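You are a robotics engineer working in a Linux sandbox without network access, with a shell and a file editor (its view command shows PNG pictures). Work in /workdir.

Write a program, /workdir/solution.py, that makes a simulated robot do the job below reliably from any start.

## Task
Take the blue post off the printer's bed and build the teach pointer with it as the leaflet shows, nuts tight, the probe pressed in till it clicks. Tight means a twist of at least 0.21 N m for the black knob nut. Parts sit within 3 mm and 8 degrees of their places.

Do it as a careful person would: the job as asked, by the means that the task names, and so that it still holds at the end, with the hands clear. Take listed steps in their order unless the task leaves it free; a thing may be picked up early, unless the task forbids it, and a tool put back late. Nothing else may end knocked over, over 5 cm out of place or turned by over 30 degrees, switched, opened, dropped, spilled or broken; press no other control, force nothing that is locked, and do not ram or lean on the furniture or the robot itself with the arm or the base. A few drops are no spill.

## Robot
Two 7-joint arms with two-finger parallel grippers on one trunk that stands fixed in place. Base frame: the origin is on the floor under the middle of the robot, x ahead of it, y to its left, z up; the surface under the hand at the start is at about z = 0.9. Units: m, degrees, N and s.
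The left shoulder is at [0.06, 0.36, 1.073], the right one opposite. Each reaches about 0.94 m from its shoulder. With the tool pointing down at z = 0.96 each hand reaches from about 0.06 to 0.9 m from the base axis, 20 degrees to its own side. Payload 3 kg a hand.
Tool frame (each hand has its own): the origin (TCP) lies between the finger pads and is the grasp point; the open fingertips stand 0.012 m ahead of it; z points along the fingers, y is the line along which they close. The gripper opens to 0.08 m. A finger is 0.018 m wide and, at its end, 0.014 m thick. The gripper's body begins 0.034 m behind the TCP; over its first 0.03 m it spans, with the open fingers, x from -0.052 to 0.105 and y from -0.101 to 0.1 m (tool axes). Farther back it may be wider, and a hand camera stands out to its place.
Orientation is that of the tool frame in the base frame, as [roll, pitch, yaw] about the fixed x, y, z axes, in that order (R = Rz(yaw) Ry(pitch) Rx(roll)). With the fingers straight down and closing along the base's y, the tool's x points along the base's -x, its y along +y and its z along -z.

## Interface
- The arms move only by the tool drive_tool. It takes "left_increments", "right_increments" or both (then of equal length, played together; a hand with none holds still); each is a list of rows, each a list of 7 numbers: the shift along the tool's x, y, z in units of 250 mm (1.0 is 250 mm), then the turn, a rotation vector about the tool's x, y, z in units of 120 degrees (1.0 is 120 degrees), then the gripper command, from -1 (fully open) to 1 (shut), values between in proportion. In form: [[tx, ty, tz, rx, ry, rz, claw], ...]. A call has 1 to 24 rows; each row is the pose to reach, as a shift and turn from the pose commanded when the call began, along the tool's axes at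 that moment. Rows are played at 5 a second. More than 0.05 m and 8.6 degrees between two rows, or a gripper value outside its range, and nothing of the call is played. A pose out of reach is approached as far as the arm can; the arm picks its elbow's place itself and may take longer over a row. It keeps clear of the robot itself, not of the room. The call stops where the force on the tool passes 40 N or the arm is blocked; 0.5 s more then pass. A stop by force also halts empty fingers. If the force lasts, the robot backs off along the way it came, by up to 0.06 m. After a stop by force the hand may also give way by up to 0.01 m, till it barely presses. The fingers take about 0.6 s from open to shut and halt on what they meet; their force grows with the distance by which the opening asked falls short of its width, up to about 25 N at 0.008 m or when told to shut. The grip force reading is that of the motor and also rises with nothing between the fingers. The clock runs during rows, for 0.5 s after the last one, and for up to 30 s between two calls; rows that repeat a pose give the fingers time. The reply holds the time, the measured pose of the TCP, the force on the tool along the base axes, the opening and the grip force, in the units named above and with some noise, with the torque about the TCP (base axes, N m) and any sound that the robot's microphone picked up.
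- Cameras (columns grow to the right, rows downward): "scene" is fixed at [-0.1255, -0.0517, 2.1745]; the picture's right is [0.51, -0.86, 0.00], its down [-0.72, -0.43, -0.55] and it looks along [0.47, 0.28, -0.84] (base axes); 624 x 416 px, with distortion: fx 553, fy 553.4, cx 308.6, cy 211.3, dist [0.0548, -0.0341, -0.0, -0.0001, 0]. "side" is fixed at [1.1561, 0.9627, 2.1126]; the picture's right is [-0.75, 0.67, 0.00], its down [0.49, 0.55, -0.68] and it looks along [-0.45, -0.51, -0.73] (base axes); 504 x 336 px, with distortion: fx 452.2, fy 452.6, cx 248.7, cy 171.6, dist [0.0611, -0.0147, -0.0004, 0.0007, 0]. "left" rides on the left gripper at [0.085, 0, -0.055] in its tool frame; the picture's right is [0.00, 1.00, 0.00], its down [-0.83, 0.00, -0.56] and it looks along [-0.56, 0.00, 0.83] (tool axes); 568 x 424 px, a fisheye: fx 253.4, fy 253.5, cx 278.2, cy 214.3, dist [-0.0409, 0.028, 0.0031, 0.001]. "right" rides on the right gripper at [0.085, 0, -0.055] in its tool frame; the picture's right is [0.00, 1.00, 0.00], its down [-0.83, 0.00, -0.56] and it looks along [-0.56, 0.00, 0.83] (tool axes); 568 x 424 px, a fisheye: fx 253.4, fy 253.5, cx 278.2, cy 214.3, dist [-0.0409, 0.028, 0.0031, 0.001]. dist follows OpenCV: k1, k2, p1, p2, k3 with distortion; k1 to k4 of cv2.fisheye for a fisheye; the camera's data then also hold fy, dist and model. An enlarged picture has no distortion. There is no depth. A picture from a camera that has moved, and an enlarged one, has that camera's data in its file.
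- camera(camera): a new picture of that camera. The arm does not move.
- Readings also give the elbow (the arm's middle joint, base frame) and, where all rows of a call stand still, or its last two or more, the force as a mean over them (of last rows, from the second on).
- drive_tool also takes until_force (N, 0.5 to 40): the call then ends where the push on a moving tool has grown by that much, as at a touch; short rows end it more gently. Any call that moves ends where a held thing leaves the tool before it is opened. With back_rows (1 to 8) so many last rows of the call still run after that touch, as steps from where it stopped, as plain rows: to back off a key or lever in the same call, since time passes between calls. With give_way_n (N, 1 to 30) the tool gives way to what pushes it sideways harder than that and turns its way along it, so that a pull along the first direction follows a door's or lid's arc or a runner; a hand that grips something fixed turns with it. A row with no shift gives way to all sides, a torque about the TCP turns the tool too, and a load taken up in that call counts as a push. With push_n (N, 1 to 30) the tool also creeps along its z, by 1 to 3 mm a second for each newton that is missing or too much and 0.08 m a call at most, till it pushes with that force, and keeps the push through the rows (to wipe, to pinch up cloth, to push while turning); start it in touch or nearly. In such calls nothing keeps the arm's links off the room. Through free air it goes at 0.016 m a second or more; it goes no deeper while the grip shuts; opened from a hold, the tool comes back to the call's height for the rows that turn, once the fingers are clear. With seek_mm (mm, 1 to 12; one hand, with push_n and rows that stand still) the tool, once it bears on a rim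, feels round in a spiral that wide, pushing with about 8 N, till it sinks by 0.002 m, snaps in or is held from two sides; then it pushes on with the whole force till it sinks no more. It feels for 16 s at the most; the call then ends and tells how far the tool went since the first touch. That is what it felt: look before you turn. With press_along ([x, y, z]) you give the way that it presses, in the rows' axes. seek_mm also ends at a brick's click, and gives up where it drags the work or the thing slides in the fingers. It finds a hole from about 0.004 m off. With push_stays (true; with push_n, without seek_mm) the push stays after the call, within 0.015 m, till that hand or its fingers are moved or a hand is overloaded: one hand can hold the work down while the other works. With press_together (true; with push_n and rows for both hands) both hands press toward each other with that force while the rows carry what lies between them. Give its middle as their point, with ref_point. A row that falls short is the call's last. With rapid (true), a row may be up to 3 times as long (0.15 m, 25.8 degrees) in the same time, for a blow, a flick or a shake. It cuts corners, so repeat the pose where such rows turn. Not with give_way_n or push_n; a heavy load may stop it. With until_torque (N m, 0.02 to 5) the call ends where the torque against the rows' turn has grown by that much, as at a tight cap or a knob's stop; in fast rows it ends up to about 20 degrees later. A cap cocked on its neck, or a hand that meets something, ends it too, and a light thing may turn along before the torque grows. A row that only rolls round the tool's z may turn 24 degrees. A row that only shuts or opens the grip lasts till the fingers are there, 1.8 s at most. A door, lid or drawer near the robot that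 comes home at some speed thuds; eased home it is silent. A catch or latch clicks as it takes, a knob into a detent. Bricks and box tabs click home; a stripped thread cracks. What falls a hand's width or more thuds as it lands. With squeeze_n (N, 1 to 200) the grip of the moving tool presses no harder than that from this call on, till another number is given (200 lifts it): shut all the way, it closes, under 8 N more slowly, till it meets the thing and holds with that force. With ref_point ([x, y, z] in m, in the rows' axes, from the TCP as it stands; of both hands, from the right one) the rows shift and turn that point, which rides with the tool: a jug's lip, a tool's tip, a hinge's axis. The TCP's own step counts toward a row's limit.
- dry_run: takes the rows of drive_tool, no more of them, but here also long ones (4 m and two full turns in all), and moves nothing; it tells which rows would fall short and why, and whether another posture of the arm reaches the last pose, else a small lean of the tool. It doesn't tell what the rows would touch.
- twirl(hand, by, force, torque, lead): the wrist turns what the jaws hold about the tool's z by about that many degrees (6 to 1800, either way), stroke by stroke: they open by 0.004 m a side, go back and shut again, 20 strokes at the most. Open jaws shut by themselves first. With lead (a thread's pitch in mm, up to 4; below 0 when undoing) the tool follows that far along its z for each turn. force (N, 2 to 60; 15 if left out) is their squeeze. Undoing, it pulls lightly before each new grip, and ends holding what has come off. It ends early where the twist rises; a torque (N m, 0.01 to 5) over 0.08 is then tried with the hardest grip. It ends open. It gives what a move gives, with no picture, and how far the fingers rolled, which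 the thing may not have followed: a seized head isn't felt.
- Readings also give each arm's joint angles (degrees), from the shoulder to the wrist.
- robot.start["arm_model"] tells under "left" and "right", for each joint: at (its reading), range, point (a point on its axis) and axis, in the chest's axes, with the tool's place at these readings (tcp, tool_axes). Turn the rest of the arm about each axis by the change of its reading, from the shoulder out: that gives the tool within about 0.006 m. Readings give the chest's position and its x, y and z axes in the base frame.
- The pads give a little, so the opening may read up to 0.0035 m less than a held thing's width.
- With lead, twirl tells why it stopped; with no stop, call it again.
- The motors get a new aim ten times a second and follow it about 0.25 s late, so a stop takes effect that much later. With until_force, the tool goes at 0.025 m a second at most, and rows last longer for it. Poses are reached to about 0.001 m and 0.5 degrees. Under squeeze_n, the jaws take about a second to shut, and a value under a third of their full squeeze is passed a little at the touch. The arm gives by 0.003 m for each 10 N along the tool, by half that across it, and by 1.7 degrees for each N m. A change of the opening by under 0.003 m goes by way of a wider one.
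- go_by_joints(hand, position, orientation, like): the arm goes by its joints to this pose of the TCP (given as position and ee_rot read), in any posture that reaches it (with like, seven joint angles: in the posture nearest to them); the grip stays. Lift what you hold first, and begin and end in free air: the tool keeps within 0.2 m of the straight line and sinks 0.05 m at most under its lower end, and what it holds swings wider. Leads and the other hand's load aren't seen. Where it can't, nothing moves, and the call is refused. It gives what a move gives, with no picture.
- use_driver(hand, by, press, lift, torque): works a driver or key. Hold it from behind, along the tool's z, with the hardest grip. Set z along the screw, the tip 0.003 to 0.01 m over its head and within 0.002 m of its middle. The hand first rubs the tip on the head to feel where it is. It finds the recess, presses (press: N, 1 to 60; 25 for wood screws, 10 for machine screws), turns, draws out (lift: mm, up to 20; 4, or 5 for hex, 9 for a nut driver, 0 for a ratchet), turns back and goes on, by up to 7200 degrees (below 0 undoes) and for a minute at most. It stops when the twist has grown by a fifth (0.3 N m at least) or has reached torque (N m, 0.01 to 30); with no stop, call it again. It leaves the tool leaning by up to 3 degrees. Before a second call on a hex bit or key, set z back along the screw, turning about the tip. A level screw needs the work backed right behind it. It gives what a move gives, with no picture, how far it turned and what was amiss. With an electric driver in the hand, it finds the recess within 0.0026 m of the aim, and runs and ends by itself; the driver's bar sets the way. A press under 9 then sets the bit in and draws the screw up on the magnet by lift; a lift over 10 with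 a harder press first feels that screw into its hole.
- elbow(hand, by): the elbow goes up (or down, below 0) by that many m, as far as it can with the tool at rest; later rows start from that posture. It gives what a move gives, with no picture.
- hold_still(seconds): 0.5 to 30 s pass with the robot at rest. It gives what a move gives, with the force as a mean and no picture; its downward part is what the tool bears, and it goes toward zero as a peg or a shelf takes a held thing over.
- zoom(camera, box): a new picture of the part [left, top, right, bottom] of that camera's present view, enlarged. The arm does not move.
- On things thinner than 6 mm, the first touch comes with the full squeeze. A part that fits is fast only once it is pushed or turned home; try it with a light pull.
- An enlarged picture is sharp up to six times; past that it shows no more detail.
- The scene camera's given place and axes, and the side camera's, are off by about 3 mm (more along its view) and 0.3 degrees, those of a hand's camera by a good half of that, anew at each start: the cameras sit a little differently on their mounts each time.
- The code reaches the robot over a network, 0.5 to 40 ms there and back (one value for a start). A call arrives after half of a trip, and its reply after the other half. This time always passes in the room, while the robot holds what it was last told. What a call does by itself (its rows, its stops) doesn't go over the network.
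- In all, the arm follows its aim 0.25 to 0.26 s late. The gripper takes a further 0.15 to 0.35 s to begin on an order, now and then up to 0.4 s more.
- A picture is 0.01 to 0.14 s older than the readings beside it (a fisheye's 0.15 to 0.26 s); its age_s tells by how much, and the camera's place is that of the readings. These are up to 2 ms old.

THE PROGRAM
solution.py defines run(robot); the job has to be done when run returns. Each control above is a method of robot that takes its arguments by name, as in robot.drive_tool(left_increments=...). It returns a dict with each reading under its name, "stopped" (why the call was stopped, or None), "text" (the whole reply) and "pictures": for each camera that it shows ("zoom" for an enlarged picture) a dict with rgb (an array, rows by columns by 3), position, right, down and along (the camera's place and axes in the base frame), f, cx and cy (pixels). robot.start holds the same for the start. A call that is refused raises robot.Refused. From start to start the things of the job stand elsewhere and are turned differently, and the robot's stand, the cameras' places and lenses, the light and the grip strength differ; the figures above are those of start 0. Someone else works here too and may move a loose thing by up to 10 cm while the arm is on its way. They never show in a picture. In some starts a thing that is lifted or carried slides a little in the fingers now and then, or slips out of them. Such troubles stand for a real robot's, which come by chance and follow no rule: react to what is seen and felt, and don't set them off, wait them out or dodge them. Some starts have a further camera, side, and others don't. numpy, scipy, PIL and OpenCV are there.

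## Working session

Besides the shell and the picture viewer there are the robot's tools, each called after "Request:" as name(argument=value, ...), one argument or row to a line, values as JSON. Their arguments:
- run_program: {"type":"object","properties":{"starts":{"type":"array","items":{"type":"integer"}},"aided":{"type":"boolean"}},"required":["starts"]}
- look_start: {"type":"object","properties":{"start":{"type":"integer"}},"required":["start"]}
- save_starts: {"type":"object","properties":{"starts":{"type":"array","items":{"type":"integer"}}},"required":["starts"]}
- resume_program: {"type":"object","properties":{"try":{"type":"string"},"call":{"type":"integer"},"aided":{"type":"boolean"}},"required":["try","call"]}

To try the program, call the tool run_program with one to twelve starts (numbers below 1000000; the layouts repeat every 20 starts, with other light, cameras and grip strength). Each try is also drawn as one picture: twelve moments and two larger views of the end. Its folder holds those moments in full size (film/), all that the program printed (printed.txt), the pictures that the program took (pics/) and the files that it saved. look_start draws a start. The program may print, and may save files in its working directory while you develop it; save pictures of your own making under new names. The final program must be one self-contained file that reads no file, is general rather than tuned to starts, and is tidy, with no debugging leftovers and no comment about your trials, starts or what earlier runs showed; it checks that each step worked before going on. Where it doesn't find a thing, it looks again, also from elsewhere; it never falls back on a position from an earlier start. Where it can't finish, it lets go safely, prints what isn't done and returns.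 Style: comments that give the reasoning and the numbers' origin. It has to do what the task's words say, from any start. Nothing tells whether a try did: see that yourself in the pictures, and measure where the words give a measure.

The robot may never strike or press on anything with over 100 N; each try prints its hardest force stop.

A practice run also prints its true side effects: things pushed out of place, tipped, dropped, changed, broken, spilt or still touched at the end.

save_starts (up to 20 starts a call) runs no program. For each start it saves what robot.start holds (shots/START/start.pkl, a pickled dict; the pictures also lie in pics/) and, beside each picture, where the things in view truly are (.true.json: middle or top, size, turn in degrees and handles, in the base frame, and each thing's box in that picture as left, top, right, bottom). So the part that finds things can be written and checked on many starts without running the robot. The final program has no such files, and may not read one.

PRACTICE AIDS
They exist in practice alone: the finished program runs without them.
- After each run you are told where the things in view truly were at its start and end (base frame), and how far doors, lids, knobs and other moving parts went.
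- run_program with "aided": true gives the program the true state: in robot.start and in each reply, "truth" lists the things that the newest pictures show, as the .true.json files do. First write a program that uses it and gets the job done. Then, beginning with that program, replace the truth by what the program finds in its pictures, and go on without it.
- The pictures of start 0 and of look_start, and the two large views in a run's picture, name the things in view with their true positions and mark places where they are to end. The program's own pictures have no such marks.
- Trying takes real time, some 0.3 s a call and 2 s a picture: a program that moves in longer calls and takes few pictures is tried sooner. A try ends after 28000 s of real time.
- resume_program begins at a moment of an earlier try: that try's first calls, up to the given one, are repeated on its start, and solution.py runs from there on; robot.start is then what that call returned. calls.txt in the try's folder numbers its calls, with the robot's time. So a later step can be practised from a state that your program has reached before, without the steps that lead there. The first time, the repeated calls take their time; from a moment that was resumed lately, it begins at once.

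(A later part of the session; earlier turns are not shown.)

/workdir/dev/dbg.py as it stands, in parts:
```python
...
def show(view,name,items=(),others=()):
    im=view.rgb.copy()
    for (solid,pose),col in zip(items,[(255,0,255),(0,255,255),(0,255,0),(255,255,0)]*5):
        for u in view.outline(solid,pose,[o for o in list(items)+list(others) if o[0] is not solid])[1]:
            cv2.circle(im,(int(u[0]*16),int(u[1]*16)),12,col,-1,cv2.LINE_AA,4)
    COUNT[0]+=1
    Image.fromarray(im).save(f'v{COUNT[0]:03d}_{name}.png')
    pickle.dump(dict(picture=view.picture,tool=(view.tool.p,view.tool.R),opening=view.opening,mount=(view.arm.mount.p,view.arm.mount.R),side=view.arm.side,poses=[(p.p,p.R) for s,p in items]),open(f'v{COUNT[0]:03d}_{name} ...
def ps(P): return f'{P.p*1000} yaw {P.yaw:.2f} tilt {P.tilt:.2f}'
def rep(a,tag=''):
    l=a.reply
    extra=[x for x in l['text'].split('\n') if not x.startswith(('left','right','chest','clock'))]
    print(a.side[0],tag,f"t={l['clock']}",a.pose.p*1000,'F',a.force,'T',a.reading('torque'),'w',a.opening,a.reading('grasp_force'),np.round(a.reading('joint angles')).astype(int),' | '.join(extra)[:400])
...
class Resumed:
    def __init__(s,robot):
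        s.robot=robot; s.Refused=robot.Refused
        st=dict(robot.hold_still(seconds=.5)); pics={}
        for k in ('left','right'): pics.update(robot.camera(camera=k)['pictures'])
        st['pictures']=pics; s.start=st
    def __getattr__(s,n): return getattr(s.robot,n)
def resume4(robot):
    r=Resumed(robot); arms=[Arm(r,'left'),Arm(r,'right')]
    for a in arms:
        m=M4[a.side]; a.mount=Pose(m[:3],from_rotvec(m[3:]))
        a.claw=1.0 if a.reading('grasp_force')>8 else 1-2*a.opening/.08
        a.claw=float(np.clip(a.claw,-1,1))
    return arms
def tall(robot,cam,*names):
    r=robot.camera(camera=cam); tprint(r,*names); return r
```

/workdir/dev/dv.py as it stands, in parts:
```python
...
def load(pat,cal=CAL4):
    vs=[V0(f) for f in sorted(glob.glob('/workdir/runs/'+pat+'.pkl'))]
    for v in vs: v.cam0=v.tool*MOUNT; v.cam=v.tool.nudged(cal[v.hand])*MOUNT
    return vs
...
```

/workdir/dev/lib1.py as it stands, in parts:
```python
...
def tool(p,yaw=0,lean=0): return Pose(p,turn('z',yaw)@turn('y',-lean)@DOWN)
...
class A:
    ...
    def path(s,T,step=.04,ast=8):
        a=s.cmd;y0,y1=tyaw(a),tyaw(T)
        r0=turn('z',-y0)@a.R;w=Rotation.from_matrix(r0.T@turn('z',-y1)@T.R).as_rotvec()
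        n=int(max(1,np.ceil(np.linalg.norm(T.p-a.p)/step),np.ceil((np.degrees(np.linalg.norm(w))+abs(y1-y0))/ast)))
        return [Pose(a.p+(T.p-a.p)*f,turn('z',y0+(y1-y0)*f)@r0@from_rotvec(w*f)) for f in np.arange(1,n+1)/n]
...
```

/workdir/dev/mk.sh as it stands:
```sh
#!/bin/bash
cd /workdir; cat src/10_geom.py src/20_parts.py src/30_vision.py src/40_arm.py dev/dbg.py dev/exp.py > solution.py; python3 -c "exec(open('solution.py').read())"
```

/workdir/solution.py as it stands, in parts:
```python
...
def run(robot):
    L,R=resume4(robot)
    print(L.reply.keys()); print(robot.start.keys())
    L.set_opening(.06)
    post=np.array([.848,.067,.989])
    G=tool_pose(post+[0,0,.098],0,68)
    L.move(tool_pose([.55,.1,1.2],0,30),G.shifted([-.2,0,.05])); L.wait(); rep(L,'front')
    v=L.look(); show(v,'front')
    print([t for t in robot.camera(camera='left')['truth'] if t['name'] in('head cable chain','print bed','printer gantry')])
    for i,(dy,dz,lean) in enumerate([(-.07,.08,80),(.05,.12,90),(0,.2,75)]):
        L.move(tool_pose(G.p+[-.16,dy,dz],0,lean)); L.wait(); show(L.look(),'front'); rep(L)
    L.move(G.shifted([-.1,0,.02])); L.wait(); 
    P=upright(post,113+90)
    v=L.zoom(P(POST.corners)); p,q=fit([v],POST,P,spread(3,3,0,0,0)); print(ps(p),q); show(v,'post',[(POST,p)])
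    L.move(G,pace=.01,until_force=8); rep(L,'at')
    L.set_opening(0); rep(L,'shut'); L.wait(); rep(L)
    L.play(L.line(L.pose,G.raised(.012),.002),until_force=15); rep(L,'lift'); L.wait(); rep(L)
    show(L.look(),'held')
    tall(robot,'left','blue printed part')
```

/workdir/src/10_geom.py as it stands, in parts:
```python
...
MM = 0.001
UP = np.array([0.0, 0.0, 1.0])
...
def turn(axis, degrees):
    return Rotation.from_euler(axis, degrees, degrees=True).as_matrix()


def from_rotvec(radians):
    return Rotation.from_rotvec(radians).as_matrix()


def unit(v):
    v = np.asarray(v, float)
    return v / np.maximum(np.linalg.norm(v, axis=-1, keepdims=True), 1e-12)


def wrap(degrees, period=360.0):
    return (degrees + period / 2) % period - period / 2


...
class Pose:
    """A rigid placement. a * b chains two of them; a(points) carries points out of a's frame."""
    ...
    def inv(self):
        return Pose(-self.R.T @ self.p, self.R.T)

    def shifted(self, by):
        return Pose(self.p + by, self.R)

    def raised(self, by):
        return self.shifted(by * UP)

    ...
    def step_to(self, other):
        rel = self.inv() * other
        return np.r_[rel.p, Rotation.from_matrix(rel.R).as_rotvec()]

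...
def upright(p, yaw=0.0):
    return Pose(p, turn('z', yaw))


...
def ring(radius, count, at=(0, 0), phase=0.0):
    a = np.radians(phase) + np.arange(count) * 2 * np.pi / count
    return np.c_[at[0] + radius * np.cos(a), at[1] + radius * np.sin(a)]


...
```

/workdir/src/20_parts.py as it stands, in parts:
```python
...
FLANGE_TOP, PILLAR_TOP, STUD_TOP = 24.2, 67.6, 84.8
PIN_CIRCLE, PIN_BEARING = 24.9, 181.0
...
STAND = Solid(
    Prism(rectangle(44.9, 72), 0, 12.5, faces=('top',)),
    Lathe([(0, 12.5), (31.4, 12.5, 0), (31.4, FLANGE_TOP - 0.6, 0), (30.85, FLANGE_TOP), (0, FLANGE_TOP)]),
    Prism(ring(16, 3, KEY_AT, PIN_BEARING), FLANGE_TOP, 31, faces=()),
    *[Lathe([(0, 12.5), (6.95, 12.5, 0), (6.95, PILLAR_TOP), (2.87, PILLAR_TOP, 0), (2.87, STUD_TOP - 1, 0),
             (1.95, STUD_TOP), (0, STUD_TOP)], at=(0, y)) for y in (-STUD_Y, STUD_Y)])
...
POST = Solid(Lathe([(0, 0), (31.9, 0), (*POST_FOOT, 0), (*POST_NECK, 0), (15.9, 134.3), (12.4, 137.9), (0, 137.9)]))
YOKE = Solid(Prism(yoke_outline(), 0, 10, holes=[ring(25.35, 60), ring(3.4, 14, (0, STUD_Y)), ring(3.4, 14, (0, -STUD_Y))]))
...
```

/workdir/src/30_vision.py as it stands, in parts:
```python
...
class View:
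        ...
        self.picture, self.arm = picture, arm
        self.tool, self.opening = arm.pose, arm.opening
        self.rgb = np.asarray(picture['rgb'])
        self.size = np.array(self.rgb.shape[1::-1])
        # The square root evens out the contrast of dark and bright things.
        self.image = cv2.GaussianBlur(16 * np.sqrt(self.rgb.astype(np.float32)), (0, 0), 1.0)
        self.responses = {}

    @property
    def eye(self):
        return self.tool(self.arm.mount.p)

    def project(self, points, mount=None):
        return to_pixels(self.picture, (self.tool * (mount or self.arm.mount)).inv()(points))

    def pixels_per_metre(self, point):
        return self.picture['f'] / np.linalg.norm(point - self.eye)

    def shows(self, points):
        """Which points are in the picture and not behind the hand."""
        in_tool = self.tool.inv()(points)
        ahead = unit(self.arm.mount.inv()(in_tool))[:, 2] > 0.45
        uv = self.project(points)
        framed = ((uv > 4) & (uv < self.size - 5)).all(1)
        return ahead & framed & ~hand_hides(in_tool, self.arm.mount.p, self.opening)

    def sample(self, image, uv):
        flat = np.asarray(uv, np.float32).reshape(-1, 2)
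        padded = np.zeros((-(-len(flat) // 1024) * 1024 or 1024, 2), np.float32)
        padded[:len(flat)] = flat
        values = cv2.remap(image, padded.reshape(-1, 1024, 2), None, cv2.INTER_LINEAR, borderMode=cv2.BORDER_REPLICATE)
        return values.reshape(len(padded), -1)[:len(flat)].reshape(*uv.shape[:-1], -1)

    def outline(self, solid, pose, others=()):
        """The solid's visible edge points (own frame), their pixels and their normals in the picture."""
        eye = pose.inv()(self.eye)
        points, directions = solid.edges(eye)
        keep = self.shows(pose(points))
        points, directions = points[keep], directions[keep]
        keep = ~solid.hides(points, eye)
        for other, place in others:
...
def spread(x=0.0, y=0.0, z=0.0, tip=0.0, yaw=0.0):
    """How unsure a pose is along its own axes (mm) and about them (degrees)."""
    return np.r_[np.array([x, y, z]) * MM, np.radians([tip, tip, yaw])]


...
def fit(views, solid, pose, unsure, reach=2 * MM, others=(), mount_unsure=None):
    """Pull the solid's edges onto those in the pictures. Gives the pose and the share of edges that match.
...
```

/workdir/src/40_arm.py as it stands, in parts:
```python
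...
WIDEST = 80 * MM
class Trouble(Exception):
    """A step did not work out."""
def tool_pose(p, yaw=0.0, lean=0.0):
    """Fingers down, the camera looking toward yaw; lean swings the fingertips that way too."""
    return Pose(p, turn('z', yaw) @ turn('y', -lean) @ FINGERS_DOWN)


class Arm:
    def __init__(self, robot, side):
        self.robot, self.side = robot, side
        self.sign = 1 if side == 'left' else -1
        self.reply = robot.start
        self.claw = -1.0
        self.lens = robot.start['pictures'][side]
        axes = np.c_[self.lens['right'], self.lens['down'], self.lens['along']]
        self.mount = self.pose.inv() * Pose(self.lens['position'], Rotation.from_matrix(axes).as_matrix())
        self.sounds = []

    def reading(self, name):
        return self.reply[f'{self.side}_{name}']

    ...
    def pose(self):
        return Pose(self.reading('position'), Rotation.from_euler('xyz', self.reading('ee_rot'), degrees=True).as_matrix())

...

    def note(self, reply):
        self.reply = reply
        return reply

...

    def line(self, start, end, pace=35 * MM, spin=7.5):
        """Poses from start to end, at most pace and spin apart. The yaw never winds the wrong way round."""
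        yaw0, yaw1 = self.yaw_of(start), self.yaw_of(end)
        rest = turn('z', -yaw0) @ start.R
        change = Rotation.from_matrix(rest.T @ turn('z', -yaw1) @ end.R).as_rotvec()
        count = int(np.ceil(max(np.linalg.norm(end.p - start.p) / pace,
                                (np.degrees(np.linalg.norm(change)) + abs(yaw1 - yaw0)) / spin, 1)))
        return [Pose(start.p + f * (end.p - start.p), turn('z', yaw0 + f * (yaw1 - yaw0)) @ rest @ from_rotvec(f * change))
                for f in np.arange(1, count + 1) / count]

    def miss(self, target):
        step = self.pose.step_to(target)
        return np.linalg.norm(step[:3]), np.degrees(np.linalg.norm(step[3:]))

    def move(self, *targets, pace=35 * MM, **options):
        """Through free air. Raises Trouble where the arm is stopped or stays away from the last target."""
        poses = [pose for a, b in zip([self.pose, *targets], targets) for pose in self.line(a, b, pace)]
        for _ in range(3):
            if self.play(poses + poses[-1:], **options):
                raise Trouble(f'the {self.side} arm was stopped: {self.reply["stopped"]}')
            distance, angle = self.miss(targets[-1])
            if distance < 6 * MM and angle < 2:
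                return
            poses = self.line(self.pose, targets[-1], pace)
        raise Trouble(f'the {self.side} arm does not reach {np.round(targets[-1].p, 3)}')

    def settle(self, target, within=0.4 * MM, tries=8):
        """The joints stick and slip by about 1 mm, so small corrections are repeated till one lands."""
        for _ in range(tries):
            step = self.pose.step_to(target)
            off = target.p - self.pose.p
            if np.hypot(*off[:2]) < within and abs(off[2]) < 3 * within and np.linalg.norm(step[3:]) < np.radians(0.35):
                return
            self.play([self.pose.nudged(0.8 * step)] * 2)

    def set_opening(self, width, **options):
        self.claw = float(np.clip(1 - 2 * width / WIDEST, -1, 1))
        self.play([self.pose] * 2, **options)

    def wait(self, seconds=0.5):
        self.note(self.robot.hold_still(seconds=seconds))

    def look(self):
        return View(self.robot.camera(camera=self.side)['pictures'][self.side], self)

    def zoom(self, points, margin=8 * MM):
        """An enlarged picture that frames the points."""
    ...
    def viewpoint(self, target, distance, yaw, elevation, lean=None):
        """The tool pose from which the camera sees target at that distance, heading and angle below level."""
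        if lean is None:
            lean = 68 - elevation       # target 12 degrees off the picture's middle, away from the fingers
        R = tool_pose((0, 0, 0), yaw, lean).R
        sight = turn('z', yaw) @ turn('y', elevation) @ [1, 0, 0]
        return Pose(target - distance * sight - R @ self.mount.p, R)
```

View /tmp/m.png

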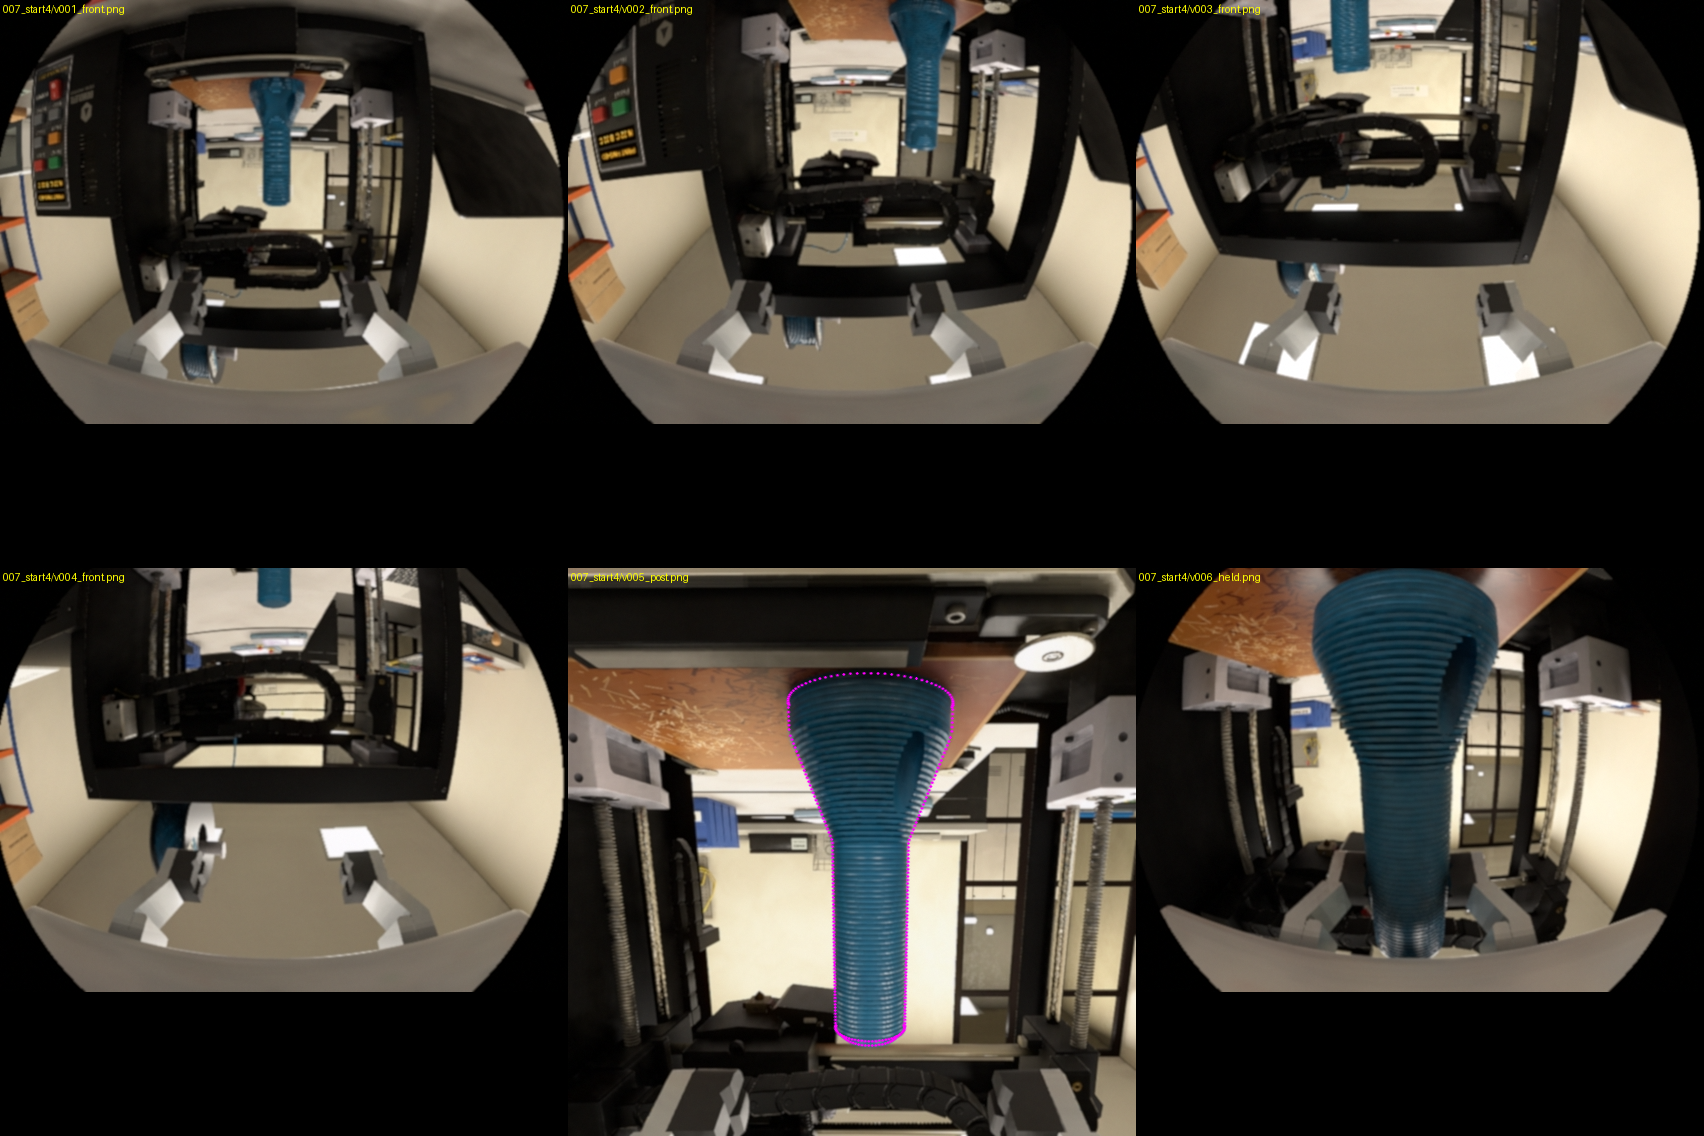

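View /workdir/runs/007_start4/film.png

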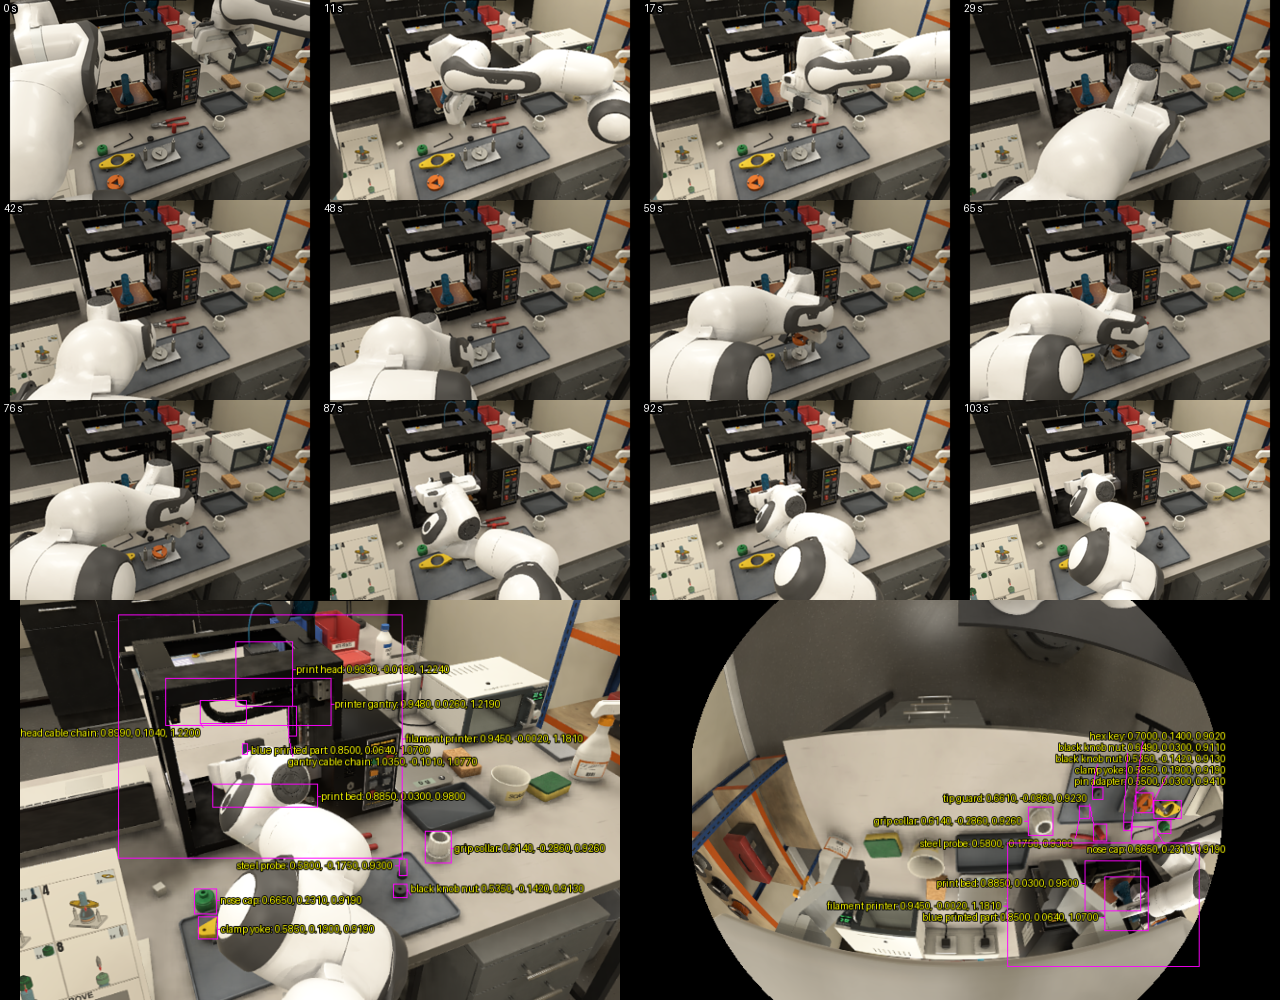

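```bash
cd /workdir; python3 - <<'E'
import pickle,numpy as np
for s in (0,4,7):
    st=pickle.load(open(f'shots/{s}/start.pkl','rb'))
    if s==0:
        for side in ('left','right'):
            m=st['arm_model'][side]
            print(side, m if not isinstance(m,dict) else {k:v for k,v in m.items()})
        print(st['text'])
    print(st['chest position'],st['chest axes'],st['left_joint angles'],st['arm_model']['left']['joints'][0] if 'joints' in st['arm_model']['left'] else '')
E
```

```text
left {'at': [3.48, -11.77, 0.21, 99.23, 0.04, 92.54, 3.67], 'range': [[-164.0, 164.0], [-99.0, 99.0], [-164.0, 164.0], [6.0, 174.0], [-164.0, 164.0], [-33.0, 179.0], [-209.0, 119.0]], 'point': [[0.06, 0.36, 0.0], [0.06, 0.36, 0.0], [-0.0043, 0.3639, 0.3094], [0.0762, 0.3587, 0.3262], [0.4554, 0.3343, 0.4256], [0.4554, 0.3343, 0.4256], [0.5433, 0.3286, 0.3186]], 'axis': [[0.0, 0.0, -1.0], [0.0607, 0.9982, 0.0], [0.2036, -0.0124, -0.979], [0.0642, 0.9979, 0.0007], [-0.997, 0.0641, -0.0443], [0.0642, 0.9979, 0.0], [-0.0001, 0.0, 1.0]], 'slides': [False, False, False, False, False, False, False], 'tcp': [0.5433, 0.3286, 0.2186], 'tool_axes': [[-1.0, 0.0002, -0.0001], [0.0002, 1.0, 0.0], [0.0001, 0.0, -1.0]]}
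right {'at': [25.5, 0.05, 5.25, 92.79, -0.01, 87.16, 30.76], 'range': [[-164.0, 164.0], [-99.0, 99.0], [-164.0, 164.0], [6.0, 174.0], [-164.0, 164.0], [-33.0, 179.0], [-209.0, 119.0]], 'point': [[0.06, -0.36, 0.0], [0.06, -0.36, 0.0], [0.0603, -0.3599, 0.316], [0.1312, -0.3177, 0.3159], [0.4643, -0.1195, 0.3793], [0.4643, -0.1195, 0.3793], [0.5399, -0.0745, 0.2722]], 'axis': [[0.0, 0.0, 1.0], [-0.4305, 0.9026, 0.0], [0.0008, 0.0004, 1.0], [-0.5113, 0.8594, 0.0001], [0.8584, 0.5106, -0.0497], [-0.5113, 0.8594, -0.0001], [-0.0001, -0.0001, -1.0]], 'slides': [False, False, False, False, False, False, False], 'tcp': [0.5399, -0.0746, 0.1722], 'tool_axes': [[-1.0, 0.0002, 0.0001], [0.0002, 1.0, -0.0001], [-0.0001, -0.0001, -1.0]]}
clock: 0.0
left_position: [0.5432, 0.3285, 1.2916]
left_ee_rot: [-180.0, 0.0, 180.0]
left_wrist_force: [-0.2, -0.6, -0.9]
left_torque: [0.0, 0.01, -0.01]
left_gripper_width: 0.0798
left_grasp_force: 0.0
left_joint angles: [3.5, -11.8, 0.2, 99.2, 0.0, 92.5, 3.7]
left_elbow: [0.0763, 0.3597, 1.3989]
right_position: [0.54, -0.0749, 1.2452]
right_ee_rot: [180.0, 0.0, -180.0]
right_wrist_force: [-0.4, 0.0, -0.6]
right_torque: [-0.02, 0.01, -0.04]
right_gripper_width: 0.0801
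right_grasp_force: 0.1
right_joint angles: [25.5, 0.1, 5.3, 92.8, 0.0, 87.2, 30.8]
right_elbow: [0.1342, -0.318, 1.3901]
chest position: [0.0001, -0.0001, 1.0731]
chest axes: [[1.0, -0.0002, 0.0], [0.0002, 1.0, 0.0], [0.0, 0.0, 1.0]]
[0.0001, -0.0001, 1.0731] [[1.0, -0.0002, 0.0], [0.0002, 1.0, 0.0], [0.0, 0.0, 1.0]] [3.5, -11.8, 0.2, 99.2, 0.0, 92.5, 3.7] 
[0.0001, 0.0002, 1.0728] [[1.0, -0.0002, 0.0], [0.0002, 1.0, 0.0], [0.0, 0.0, 1.0]] [0.2, -10.3, 4.0, 105.6, 0.7, 84.7, 4.1] 
[0.0001, 0.0001, 1.073] [[1.0, 0.0, 0.0], [0.0, 1.0, 0.0], [0.0, 0.0, 1.0]] [6.4, -37.0, 4.1, 122.5, 2.4, 94.4, 9.9] 
```

```bash
cd /workdir; cat > src/35_kin.py <<'E'


# ---------------------------------------------------------------- an arm's joints

class Chain:
    """The seven joints as robot.start describes them. Works on many postures at once (radians)."""

    def __init__(self, start, side):
        model = start['arm_model'][side]
        chest = Pose(start['chest position'], np.array(start['chest axes']).T)
        self.zero = np.radians(model['at'])
        self.low, self.high = np.radians(model['range']).T
        self.points, self.axes = chest(model['point']), unit(np.array(model['axis']) @ chest.R.T)
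        self.tool = chest * Pose(model['tcp'], Rotation.from_matrix(np.array(model['tool_axes']).T).as_matrix())

    def forward(self, q):
        """For postures q (n x 7): each joint's point and axis, and the tool's place and axes."""
        R, shift = np.tile(np.eye(3), (len(q), 1, 1)), np.zeros((len(q), 3))
        points, axes = [], []
        for point, axis, angle in zip(self.points, self.axes, (q - self.zero).T):
            points.append(R @ point + shift)
            axes.append(R @ axis)
            R = R @ from_rotvec(np.outer(angle, axis))
            shift = points[-1] - R @ point
        return np.stack(points, 1), np.stack(axes, 1), R @ self.tool.p + shift, R @ self.tool.R

    def solve(self, q, p, R, rounds=25, rest=None):
        """Postures near q that put the tool at p, R; with rest, the spare freedom leans toward that posture."""
        for i in range(rounds):
            points, axes, tcp, frame = self.forward(q)
            error = np.c_[p - tcp, 0.3 * Rotation.from_matrix(R @ frame.transpose(0, 2, 1)).as_rotvec()]
            J = np.concatenate([np.cross(axes, tcp[:, None] - points), 0.3 * axes], 2).transpose(0, 2, 1)
            pull = np.zeros_like(q) if rest is None or i >= rounds - 4 else 0.3 * (rest - q)
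            damped = J @ J.transpose(0, 2, 1) + 1e-4 * np.eye(6)
            step = pull + (J.transpose(0, 2, 1) @ np.linalg.solve(damped, error[..., None] - J @ pull[..., None]))[..., 0]
            q = np.clip(q + step / np.maximum(1, np.abs(step).max(1, keepdims=True) / 0.4), self.low, self.high)
        return q, np.linalg.norm(error, axis=1) < 1.5 * MM
E
cat > dev/off.py <<'E'
import sys,pickle,glob,json,time
sys.path.insert(0,'/workdir/dev')
from PIL import Image
for f in sorted(glob.glob('/workdir/src/*.py')): exec(compile(open(f).read(),f,'exec'))
np.set_printoptions(precision=2,suppress=True,linewidth=200)
class FakeRobot:
    def __init__(s,n): s.start=pickle.load(open(f'/workdir/shots/{n}/start.pkl','rb'))
def truths(n):
    T={}
    for f in glob.glob(f'/workdir/shots/{n}/pics/*.true.json'):
        for t in json.load(open(f))['things']:
            l=T.setdefault(t['name'],[])
            if not any(np.allclose(t['centre'],u['centre']) for u in l): l.append(t)
    return T
E
cat > /tmp/a.py <<'E'
exec(open('/workdir/dev/off.py').read())
r=FakeRobot(4); L=Arm(r,'left'); C=Chain(r.start,'left')
q=np.radians([[-71,-42,93,130,2,-12,44.]]); print(C.forward(q)[2], C.forward(q)[0][0,3])
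G=tool_pose(np.array([.848,.067,1.087]),0,68); P=G.shifted([-.2,0,.05])
for T in [tool_pose(G.p+[-.16,dy,dz],0,lean) for (dy,dz,lean) in [(-.07,.08,80),(.05,.12,90),(0,.2,75)]]+[G.shifted([-.1,0,.02]),G]:
    for x in L.line(P,T,.01,2): q,ok=C.solve(q,x.p,x.R,3)
    P=T; print(np.degrees(q),ok,C.forward(q)[0][0,3])
print(C.forward(np.radians([[-120,-52,126,89,-3,-7,46.]]))[0][0,3])
E
python3 /tmp/a.py; grep -n "\[ *-\?[0-9]* *-\?[0-9]* *-\?[0-9]* *-\?[0-9]* *-\?[0-9]* *-\?[0-9]* *-\?[0-9]*\]" runs/006_start4/printed.txt; grep err runs/006_start4/printed.txt
```

```text
[[0.65 0.06 1.14]] [0.07 0.13 1.3 ]
[[-79.36 -59.2   95.32 116.03   9.44 -11.97  51.81]] [ True] [0.09 0.07 1.23]
[[-83.54 -56.57  90.69 127.29   8.02 -32.12  50.01]] [ True] [0.11 0.09 1.25]
[[-72.51 -36.62  84.87 115.7   -3.9   -3.3   41.78]] [ True] [0.08 0.16 1.33]
[[-97.65 -45.08 110.44 112.56  -2.47 -12.35  47.82]] [ True] [0.17 0.13 1.28]
[[-120.81  -52.06  125.87   88.45   -4.53   -6.75   47.79]] [ True] [0.26 0.15 1.23]
[0.26 0.15 1.23]
6:l  t=50.1 [500.3 219.5 932.3] F [-0.7  0.3 -0.1] T [0.02, -0.02, -0.01] w 0.0799 0.1 [-27  -2  45 144   3  38 -24] 
7:l down t=51.5 [500.8 217.9 918.2] F [ 0.5 -0.5 -0.1] T [0.01, 0.0, 0.03] w 0.0799 0.0 [-27   0  45 144   0  36 -22] 
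8:l shut t=53.5 [500.8 217.9 918.3] F [-0.5 -0.5  0.1] T [0.01, 0.03, 0.03] w 0.0576 22.2 [-27   0  45 144   0  36 -22] 
9:l up t=56.5 [ 501.4  221.1 1005.2] F [-0.2  0.   0.7] T [0.0, -0.01, -0.03] w 0.0576 22.6 [-27 -13  44 140  12  50 -32] 
11:l  t=62.9 [550.3  30.1 951.9] F [-0.2  0.2 -1.6] T [-0.03, -0.01, 0.01] w 0.0575 22.3 [-12  23  49 116 -22  50 -11] 
20:l in t=70.4 [550.4  28.6 944.2] F [ 0.3 -0.7  0.8] T [-0.04, 0.02, -0.01] w 0.0575 22.0 [-11  24  48 116 -23  50 -10] stopped in row 6 (left hand): the force on the tool changed by as much as was asked; the commanded pose now lies on the row's line, as far along as the tool got
22:l  t=71.6 [549.5  29.1 944.1] F [0.3 0.6 0. ] T [0.0, -0.02, -0.01] w 0.0698 0.0 [-12  24  48 116 -23  50 -10] 
 err [-0.28  1.53  0.88] [ 0.13  0.31 -0.06]
 err [-0.68  0.43  0.68] [-0.17 -0.19 -0.06]
 err [ 1.42 -0.27 -0.02] [ 0.13  0.31 -0.06]
 err [ 0.42  0.13 -0.42] [-0.17 -0.19 -0.06]
 err [0.22 0.23 0.48] [-0.17 -0.09 -0.06]
 err [-0.58  0.53 -0.32] [ 0.13  0.31 -0.06]
 err [ 0.12  0.03 -0.02] [ 0.13 -0.19  0.34]
```

```bash
cd /workdir; python3 - <<'E'
import re
s=open('src/40_arm.py').read()
a=s.index("    def note(self, reply):"); b=s.index("    def line(self, start")
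s=s[:a]+'''    @property
    def joints(self):
        return np.radians(self.reading('joint angles'))

    def note(self, reply):
        self.reply = reply
        return reply

    def rows(self, start, poses):
        steps = [start.step_to(pose) for pose in poses]
        return [[*map(float, step[:3] / 0.25), *map(float, np.degrees(step[3:]) / 120), float(self.claw)] for step in steps]

    def play(self, poses, **options):
        """Run through the poses. Rows count from the commanded pose, which aim keeps track of."""
        for i in range(0, len(poses), 24):
            self.note(self.robot.drive_tool(**{f'{self.side}_increments': self.rows(self.aim, poses[i:i + 24])}, **options))
            first, self.aim = self.aim, poses[i:i + 24][-1]
            if self.reply['stopped']:
                # After a stop the command lies on the way, as far along as the tool got.
                way = [p for a, b in zip([first, *poses[i:]], poses[i:i + 24]) for p in self.line(a, b, 0.2 * MM, 0.2)]
                self.aim = min(way, key=lambda p: np.linalg.norm(p.step_to(self.pose) * [1, 1, 1, 0.1, 0.1, 0.1]))
                break
        return self.reply['stopped']

'''+s[b:]
a=s.index("    def move(self"); b=s.index("    def wait(self")
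s=s[:a]+'''    def move(self, *targets, pace=35 * MM, **options):
        """Through free air. Raises Trouble where the arm is stopped or stays away from the last target."""
        poses = [pose for a, b in zip([self.aim, *targets], targets) for pose in self.line(a, b, pace)]
        for _ in range(3):
            if self.play(poses + poses[-1:], **options):
                raise Trouble(f'the {self.side} arm was stopped: {self.reply["stopped"]}')
            distance, angle = self.miss(targets[-1])
            if distance < 4 * MM and angle < 1.2:
                return
            self.aim = self.pose
            poses = self.line(self.aim, targets[-1], pace)
        raise Trouble(f'the {self.side} arm does not reach {np.round(targets[-1].p, 3)}')

    def swing_to(self, target, like):
        """By the joints, into the posture nearest to like."""
        self.note(self.robot.go_by_joints(hand=self.side, position=target.p.tolist(), like=np.degrees(like).tolist(),
                                          orientation=Rotation.from_matrix(target.R).as_euler('xyz', degrees=True).tolist()))
        self.aim = target

    def steer(self, point, goal, **options):
        """Shift, without turning, so that a point that rides with the tool comes to goal."""
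        target = self.aim.shifted(goal - self.pose(point))
        return self.play(self.line(self.aim, target, 3 * MM) + [target], **options)

    def set_opening(self, width, **options):
        self.claw = float(np.clip(1 - 2 * width / WIDEST, -1, 1))
        self.play([self.aim] * 2, **options)

'''+s[b:]
s=s.replace("        self.sounds = []\n","        self.aim = self.pose\n")
open('src/40_arm.py','w').write(s)
s=open('dev/dbg.py').read()
s=s.replace("st['pictures']=pics; s.start=st","st['pictures']=pics; st['arm_model']=robot.start['arm_model']; s.start=st")
s+='''
def ik(arm,T):
    C=Chain(arm.robot.start,arm.side); rest=np.radians([[0,0,0,110,0,70,0.]])
    q=rest.copy(); P=Pose(*[x[0] for x in C.forward(q)[2:]])
    for x in arm.line(P,T,.1,25): q,ok=C.solve(q,x.p,x.R,4,rest)
    q,ok=C.solve(q,T.p,T.R,25,rest); print(' ik',np.degrees(q[0]).round(),ok); return q[0]
def lower(arm,held,seat,depth,force=5,tag=''):
    tip=held.p
    for h in [depth+.008,depth+.005,depth+.003]:
        arm.steer(tip,seat.p+h*UP); print('  e',(arm.pose(tip)-seat.p)*1000,end='')
    for i in range(4):
        if np.hypot(*(arm.pose(tip)-seat.p)[:2])<.00025: break
        arm.steer(tip,seat.p+h*UP); print('  f',(arm.pose(tip)-seat.p)*1000,end='')
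    print()
    while h>-.004:
        h-=.004
        st=arm.steer(tip,seat.p+h*UP,until_force=force); print('  d',(arm.pose(tip)-seat.p)*1000,arm.force,end='')
        if st: break
    print(); rep(arm,tag)
'''
open('dev/dbg.py','w').write(s)
E
cat > dev/exp.py <<'E'
def hole_yaw(views,P):
    zs=np.arange(0,360,1.); sc=np.zeros(360)
    ring_=ring(5.2,40,(24.9,0))
    for v in views:
        eye=P.inv()(v.eye)
        for k in range(360):
            xy=ring_@turn('z',k)[:2,:2].T; r=np.hypot(*xy.T); z=np.interp(r,[15.9,31.9],[51,10.2])
            pts=np.c_[xy,z]*MM
            vis=(unit(eye-pts)*unit(np.c_[xy/r[:,None]*.93,np.full(40,.365)])).sum(1)>.15
            vis&=v.shows(P(pts))
            uv=v.project(P(pts)); t=unit(np.roll(uv,-1,0)-np.roll(uv,1,0)); n=np.c_[-t[:,1],t[:,0]]
            g=v.sample(v.image,uv+1.5*n).sum(1)-v.sample(v.image,uv-1.5*n).sum(1)
            sc[k]+=(np.abs(g)*vis).sum()
    f=sc.reshape(3,120).sum(0); k=f.argmax(); print('hole',k,f[k]/np.median(f)); return k
def run(robot):
    L,R=resume4(robot)
    stand=upright([.55,.03,.904])
    held=L.pose.inv()*upright([.85,.064,1.0005],114+90)
    L.move(L.aim.shifted([-.06,0,.012]),L.aim.shifted([-.17,0,.03]),pace=.02); rep(L,'out')
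    spot=upright([.50,.21,.904],114+90-25); T=spot*held.inv()
    L.swing_to(T.raised(.12),ik(L,T.raised(.12))); rep(L,'sw'); print(L.miss(T.raised(.12)))
    L.move(T.raised(.015),pace=.02); lower(L,held,spot,0,tag='set')
    L.set_opening(.06); L.move(L.aim*Pose([0,0,-.04]),L.aim.raised(.13)*Pose([0,0,-.04])); 
    tall(robot,'left','blue printed part')
    vs=[]
    for yaw,el in [(-60,80),(-60,55)]:
        T=L.viewpoint(spot.p+[0,0,.03],.24,yaw,el); L.move(T) if vs else L.swing_to(T,ik(L,T)); L.wait(); vs.append(L.zoom(spot(POST.corners)))
    p,q=fit(vs,POST,spot,spread(3,3,0,0,0),reach=4*MM); print(ps(p),q)
    k=hole_yaw(vs,p); p=upright(p.p,p.yaw+k-PIN_BEARING); print('post yaw',wrap(p.yaw,120))
    for v in vs: show(v,'post',[(POST,p)])
    p=upright(p.p,wrap(p.yaw,120))
    G=tool_pose(p.p+[0,0,.118],-75+p.yaw)
    L.move(G.raised(.05)); L.move(G.raised(.01),pace=.01); L.steer(np.zeros(3),G.p+.004*UP); L.steer(np.zeros(3),G.p); L.set_opening(0); rep(L,'shut')
    held=L.pose.inv()*p
    L.move(L.aim.raised(.1),pace=.02); L.wait()
    v=L.zoom((L.pose*held)(POST.corners)); p,q=fit([v],POST,L.pose*held,spread(1,1,1,2,0)); show(v,'held',[(POST,p)])
    h2=L.pose.inv()*p; print('held change',held.step_to(h2)*[1e3,1e3,1e3,57,57,57],q); held=h2
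    tall(robot,'left','blue printed part'); print(ps(p))
    seat=stand*Pose([0,0,.0375]); T=seat*held.inv()
    L.move(T.raised(.065)); L.move(T.raised(.025),pace=.015)
    lower(L,held,seat,.010,tag='post'); tall(robot,'left','blue printed part','pin adapter')
    show(L.look(),'on')
    L.set_opening(.06); L.move(L.aim.raised(.06),pace=.015); tall(robot,'left','blue printed part','pin adapter')
E
sed -i 's#src/30_vision.py#src/30_vision.py src/35_kin.py#' dev/mk.sh; dev/mk.sh; tail -3 runs/007_start4/calls.txt
```

```text
77 102.7 s hold_still
78 102.8 s camera
79 102.9 s camera
```

Request:
resume_program(
  try="007_start4",
  call=77,
  aided=true,
)

```text
start 4: the program ran to its end; ended at 160 s after 46 calls; force stops 0; side effects: none; picture: runs/008_start4/film.png
truly, at the start (base frame, m): blue printed part middle [0.848, 0.067, 1.058], turned 113.0 degrees; pin adapter middle [0.5, 0.22, 0.915], turned -70.0 degrees; clamp yoke middle [0.585, 0.19, 0.919], turned -90.0 degrees; grip collar middle [0.614, -0.286, 0.926], turned 23.0 degrees; nose cap middle [0.665, 0.231, 0.919], turned -56.0 degrees; tip guard middle [0.661, -0.086, 0.923], turned -178.0 degrees; black knob nut middle [0.535, -0.142, 0.913], turned 68.0 degrees; black knob nut middle [0.649, 0.03, 0.911], turned 139.0 degrees; steel probe middle [0.58, -0.175, 0.93], turned -90.0 degrees; print key middle [0.795, -0.212, 1.061], slid to -0.0 (shut 0.0, open 0.003); stop key middle [0.796, -0.249, 1.061], slid to -0.0 (shut 0.0, open 0.003); pointer leaflet middle [0.539, 0.561, 1.033], turned -93.0 degrees; heat key middle [0.795, -0.212, 1.03], slid to -0.0 (shut 0.0, open 0.003); printed gear middle [0.7, 0.4, 0.908], turned -90.0 degrees; feed key middle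 [0.796, -0.249, 1.03], slid to -0.0 (shut 0.0, open 0.003); printed test cube middle [0.735, 0.31, 0.91], turned 21.0 degrees
truly, at the end (base frame, m): blue printed part middle [0.549, 0.03, 1.011], turned 150.0 degrees; pin adapter middle [0.55, 0.031, 0.941], turned -90.0 degrees; clamp yoke middle [0.585, 0.19, 0.919], turned -90.0 degrees; grip collar middle [0.614, -0.286, 0.926], turned 23.0 degrees; nose cap middle [0.665, 0.231, 0.919], turned -56.0 degrees; tip guard middle [0.661, -0.086, 0.923], turned -178.0 degrees; black knob nut middle [0.535, -0.142, 0.913], turned 68.0 degrees; black knob nut middle [0.649, 0.03, 0.911], turned 139.0 degrees; steel probe middle [0.58, -0.175, 0.93], turned -90.0 degrees; flange stand middle [0.55, 0.03, 0.946], turned -90.0 degrees; pointer kit tray middle [0.54, 0.03, 0.907], turned -90.0 degrees; hex key middle [0.7, 0.14, 0.902], turned -78.0 degrees; pliers middle [0.723, -0.09, 0.908], turned 82.0 degrees; heat key middle [0.795, -0.212, 1.03], slid to -0.0 (shut 0.0, open 0.003); print bed middle [0.885, 0.03, 0.98], slid to 0.17 (shut 0.0, open 0.17); head cable chain middle [0.899, 0.104, 1.22], slid to 0.0 (shut 0.0, open 0.055)
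truly, parts that move: print key slides from 0 (shut) to 3 (open) mm: -0 at the start, -0 to -0 on the way, -0 at the end; stop key slides from 0 (shut) to 3 (open) mm: -0 at the start, -0 to -0 on the way, -0 at the end; heat key slides from 0 (shut) to 3 (open) mm: -0 at the start, -0 to -0 on the way, -0 at the end; feed key slides from 0 (shut) to 3 (open) mm: -0 at the start, -0 to -0 on the way, -0 at the end; print bed slides from 0 (shut) to 170 (open) mm: 170 at the start, 170 to 170 on the way, 170 at the end; head cable chain slides from 0 (shut) to 55 (open) mm: 0 at the start, 0 to 0 on the way, 0 at the end; printer gantry slides from 0 (shut) to 168 (open) mm: 0 at the start, 0 to 0.1 on the way, 0.1 at the end; print head slides from 0 (shut) to 110 (open) mm: 0 at the start, 0 to 0 on the way, 0 at the end
l out t=106.6 [ 676.7   65.4 1129.6] F [-0.7 -0.3  0.1] T [0.03, -0.01, 0.03] w 0.031 22.4 [-79 -42  98 126   2 -12  44] 
 ik [ 20. -21. -10. 168. -21. -33.   8.] [False]
l sw t=112.4 [ 497.9  212.1 1123.6] F [0.1 0.4 0.3] T [-0.03, -0.04, -0.01] w 0.0312 21.9 [  78  -69  -68  156 -127   32   75] 
(np.float64(0.0004283510021409232), np.float64(0.3803864473834089))
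  e [-0.38  1.39  7.19]  e [-0.08 -0.01  5.69]  e [-0.12 -0.15  5.21]
  d [ 0.04 -0.02  5.22] [0.1 0.9 0.5]
l set t=118.5 [ 497.   211.8 1008.6] F [0.1 0.9 0.5] T [-0.01, 0.03, -0.03] w 0.0312 21.9 [  84  -74  -88  159 -155   37   85] stopped in row 2 (left hand): the force on the tool changed by as much as was asked; the commanded pose now lies on the row's line, as far along as the tool got
   TRUE blue printed part [0.499, 0.211, 0.973] 92.0 0 [0.904, 1.042]
 ik [ 13.  -6.  11. 120.  -6.  76. -34.] [ True]
[499.71 210.38 904.  ] yaw 179.00 tilt 0.00 0.5819397993311036
hole 64 8.800765784783316
post yaw -58.0
l shut t=138.1 [ 500.6  211.2 1021.7] F [-1.   0.8  0.4] T [-0.01, 0.04, 0.01] w 0.0313 22.0 [  24  -11   -5  139   -1   52 -113] 
held change [ 0.2  -0.51  0.39 -0.48 -0.43  0.  ] 0.6020066889632107
   TRUE blue printed part [0.498, 0.21, 1.072] 92.0 0 [1.003, 1.141]
[ 497.13  209.27 1003.39] yaw -58.00 tilt 0.61
  e [ 0.21 -1.48 17.68]  e [-0.09  0.02 15.38]  e [ 0.11 -1.08 12.78]  f [ 0.61  0.42 12.68]  f [-0.89 -0.28 13.38]  f [ 0.11 -0.78 12.08]  f [-0.59  0.62 12.58]
  d [0.01 0.52 8.98] [-0.3  0.   0.2]  d [0.31 0.22 4.88] [-0.5  0.1 -1.1]  d [-0.64  0.22  1.68] [ 0.7 -0.4  0.4]  d [-0.29  0.12  1.18] [ 0.4  0.3 -0.3]
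l post t=156.6 [ 550.2   30.8 1060. ] F [ 0.4  0.3 -0.3] T [0.0, -0.01, -0.01] w 0.0313 21.8 [ 27   8   7 110  -1  62 -40] stopped in row 3 (left hand): the force on the tool changed by as much as was asked; the commanded pose now lies on the row's line, as far along as the tool got
   TRUE blue printed part [0.55, 0.03, 1.011] 150.0 1 [0.942, 1.081]
   TRUE pin adapter [0.55, 0.031, 0.941] -90.0 0 [0.93, 0.952]
   TRUE blue printed part [0.549, 0.03, 1.011] 150.0 0 [0.942, 1.08]
   TRUE pin adapter [0.55, 0.031, 0.941] -90.0 0 [0.93, 0.952]
```

```bash
cd /workdir; cat > dev/exp.py <<'E'
def to(arm,G,up=.05):
    arm.move(G.raised(up)); arm.move(G.raised(.01),pace=.012); arm.steer(np.zeros(3),G.p+.004*UP); arm.steer(np.zeros(3),G.p,until_force=6)
def inhand(arm,solid,held,unsure):
    arm.wait(); P=arm.pose*held
    v=arm.zoom(P(solid.corners)); p,q=fit([v],solid,P,unsure); show(v,'held',[(solid,p)])
    h2=arm.pose.inv()*p; print('held change',held.step_to(h2)*[1e3,1e3,1e3,57,57,57],round(q,2),ps(p)); return h2
def run(robot):
    L,R=resume4(robot)
    stand=upright([.55,.03,.904])
    L.set_opening(.08)
    yoke=upright([.585,.19,.914])
    G=tool_pose(yoke.p+[0,0,.007],-90)
    L.move(G.raised(.22)); to(L,G); L.set_opening(0); rep(L,'shut'); held=L.pose.inv()*yoke
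    L.move(L.aim.raised(.06),pace=.02)
    spot=upright([.50,.17,.904],45); T=spot*held.inv()
    L.move(T.raised(.07)); held=inhand(L,YOKE,held,spread(2,2,1,3,3)); L.move(T.raised(.015),pace=.02); lower(L,held,spot,0,tag='set')
    L.set_opening(.08); L.move(L.aim.raised(.12)); L.wait(); show(L.look(),'tray')
    v=L.zoom(spot(YOKE.corners)); yoke,q=fit([v],YOKE,spot,spread(3,3,0,0,3)); print(ps(yoke),q); tall(robot,'left','clamp yoke')
    L.set_opening(.045)
    G=yoke*tool_pose([0,.062,.0155],-90,20)
    to(L,G); L.set_opening(0); rep(L,'shut'); held=L.pose.inv()*yoke
    L.move(L.aim.raised(.06),pace=.02); held=inhand(L,YOKE,held,spread(2,2,2,5,5)); tall(robot,'left','clamp yoke')
    L.move(L.aim.raised(.14))
    seat=stand*Pose([0,0,PILLAR_TOP*MM]); T=seat*held.inv()
    L.move(T.raised(.135)); held=inhand(L,YOKE,held,spread(2,2,2,5,5)); T=seat*held.inv()
    L.move(T.raised(.125)); L.move(T.raised(.035),pace=.015,until_force=8); L.wait(); show(L.look(),'over',[(STAND,stand),(YOKE,L.pose*held)])
    show(L.zoom(stand(STAND.corners)),'over',[(STAND,stand),(YOKE,L.pose*held)])
    lower(L,held,seat,.0172,tag='yoke'); tall(robot,'left','clamp yoke')
    L.set_opening(.045); L.move(L.aim.raised(.15),pace=.015); tall(robot,'left','clamp yoke','blue printed part')
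    L.move(L.viewpoint(stand.p+[0,0,.05],.2,0,22,30)); L.wait(); show(L.zoom(stand(STAND.corners)),'side'); rep(L)
E
dev/mk.sh; tail -3 runs/008_start4/calls.txt
```

```text
121 157.9 s drive_tool
122 159.7 s drive_tool
123 159.7 s camera
```

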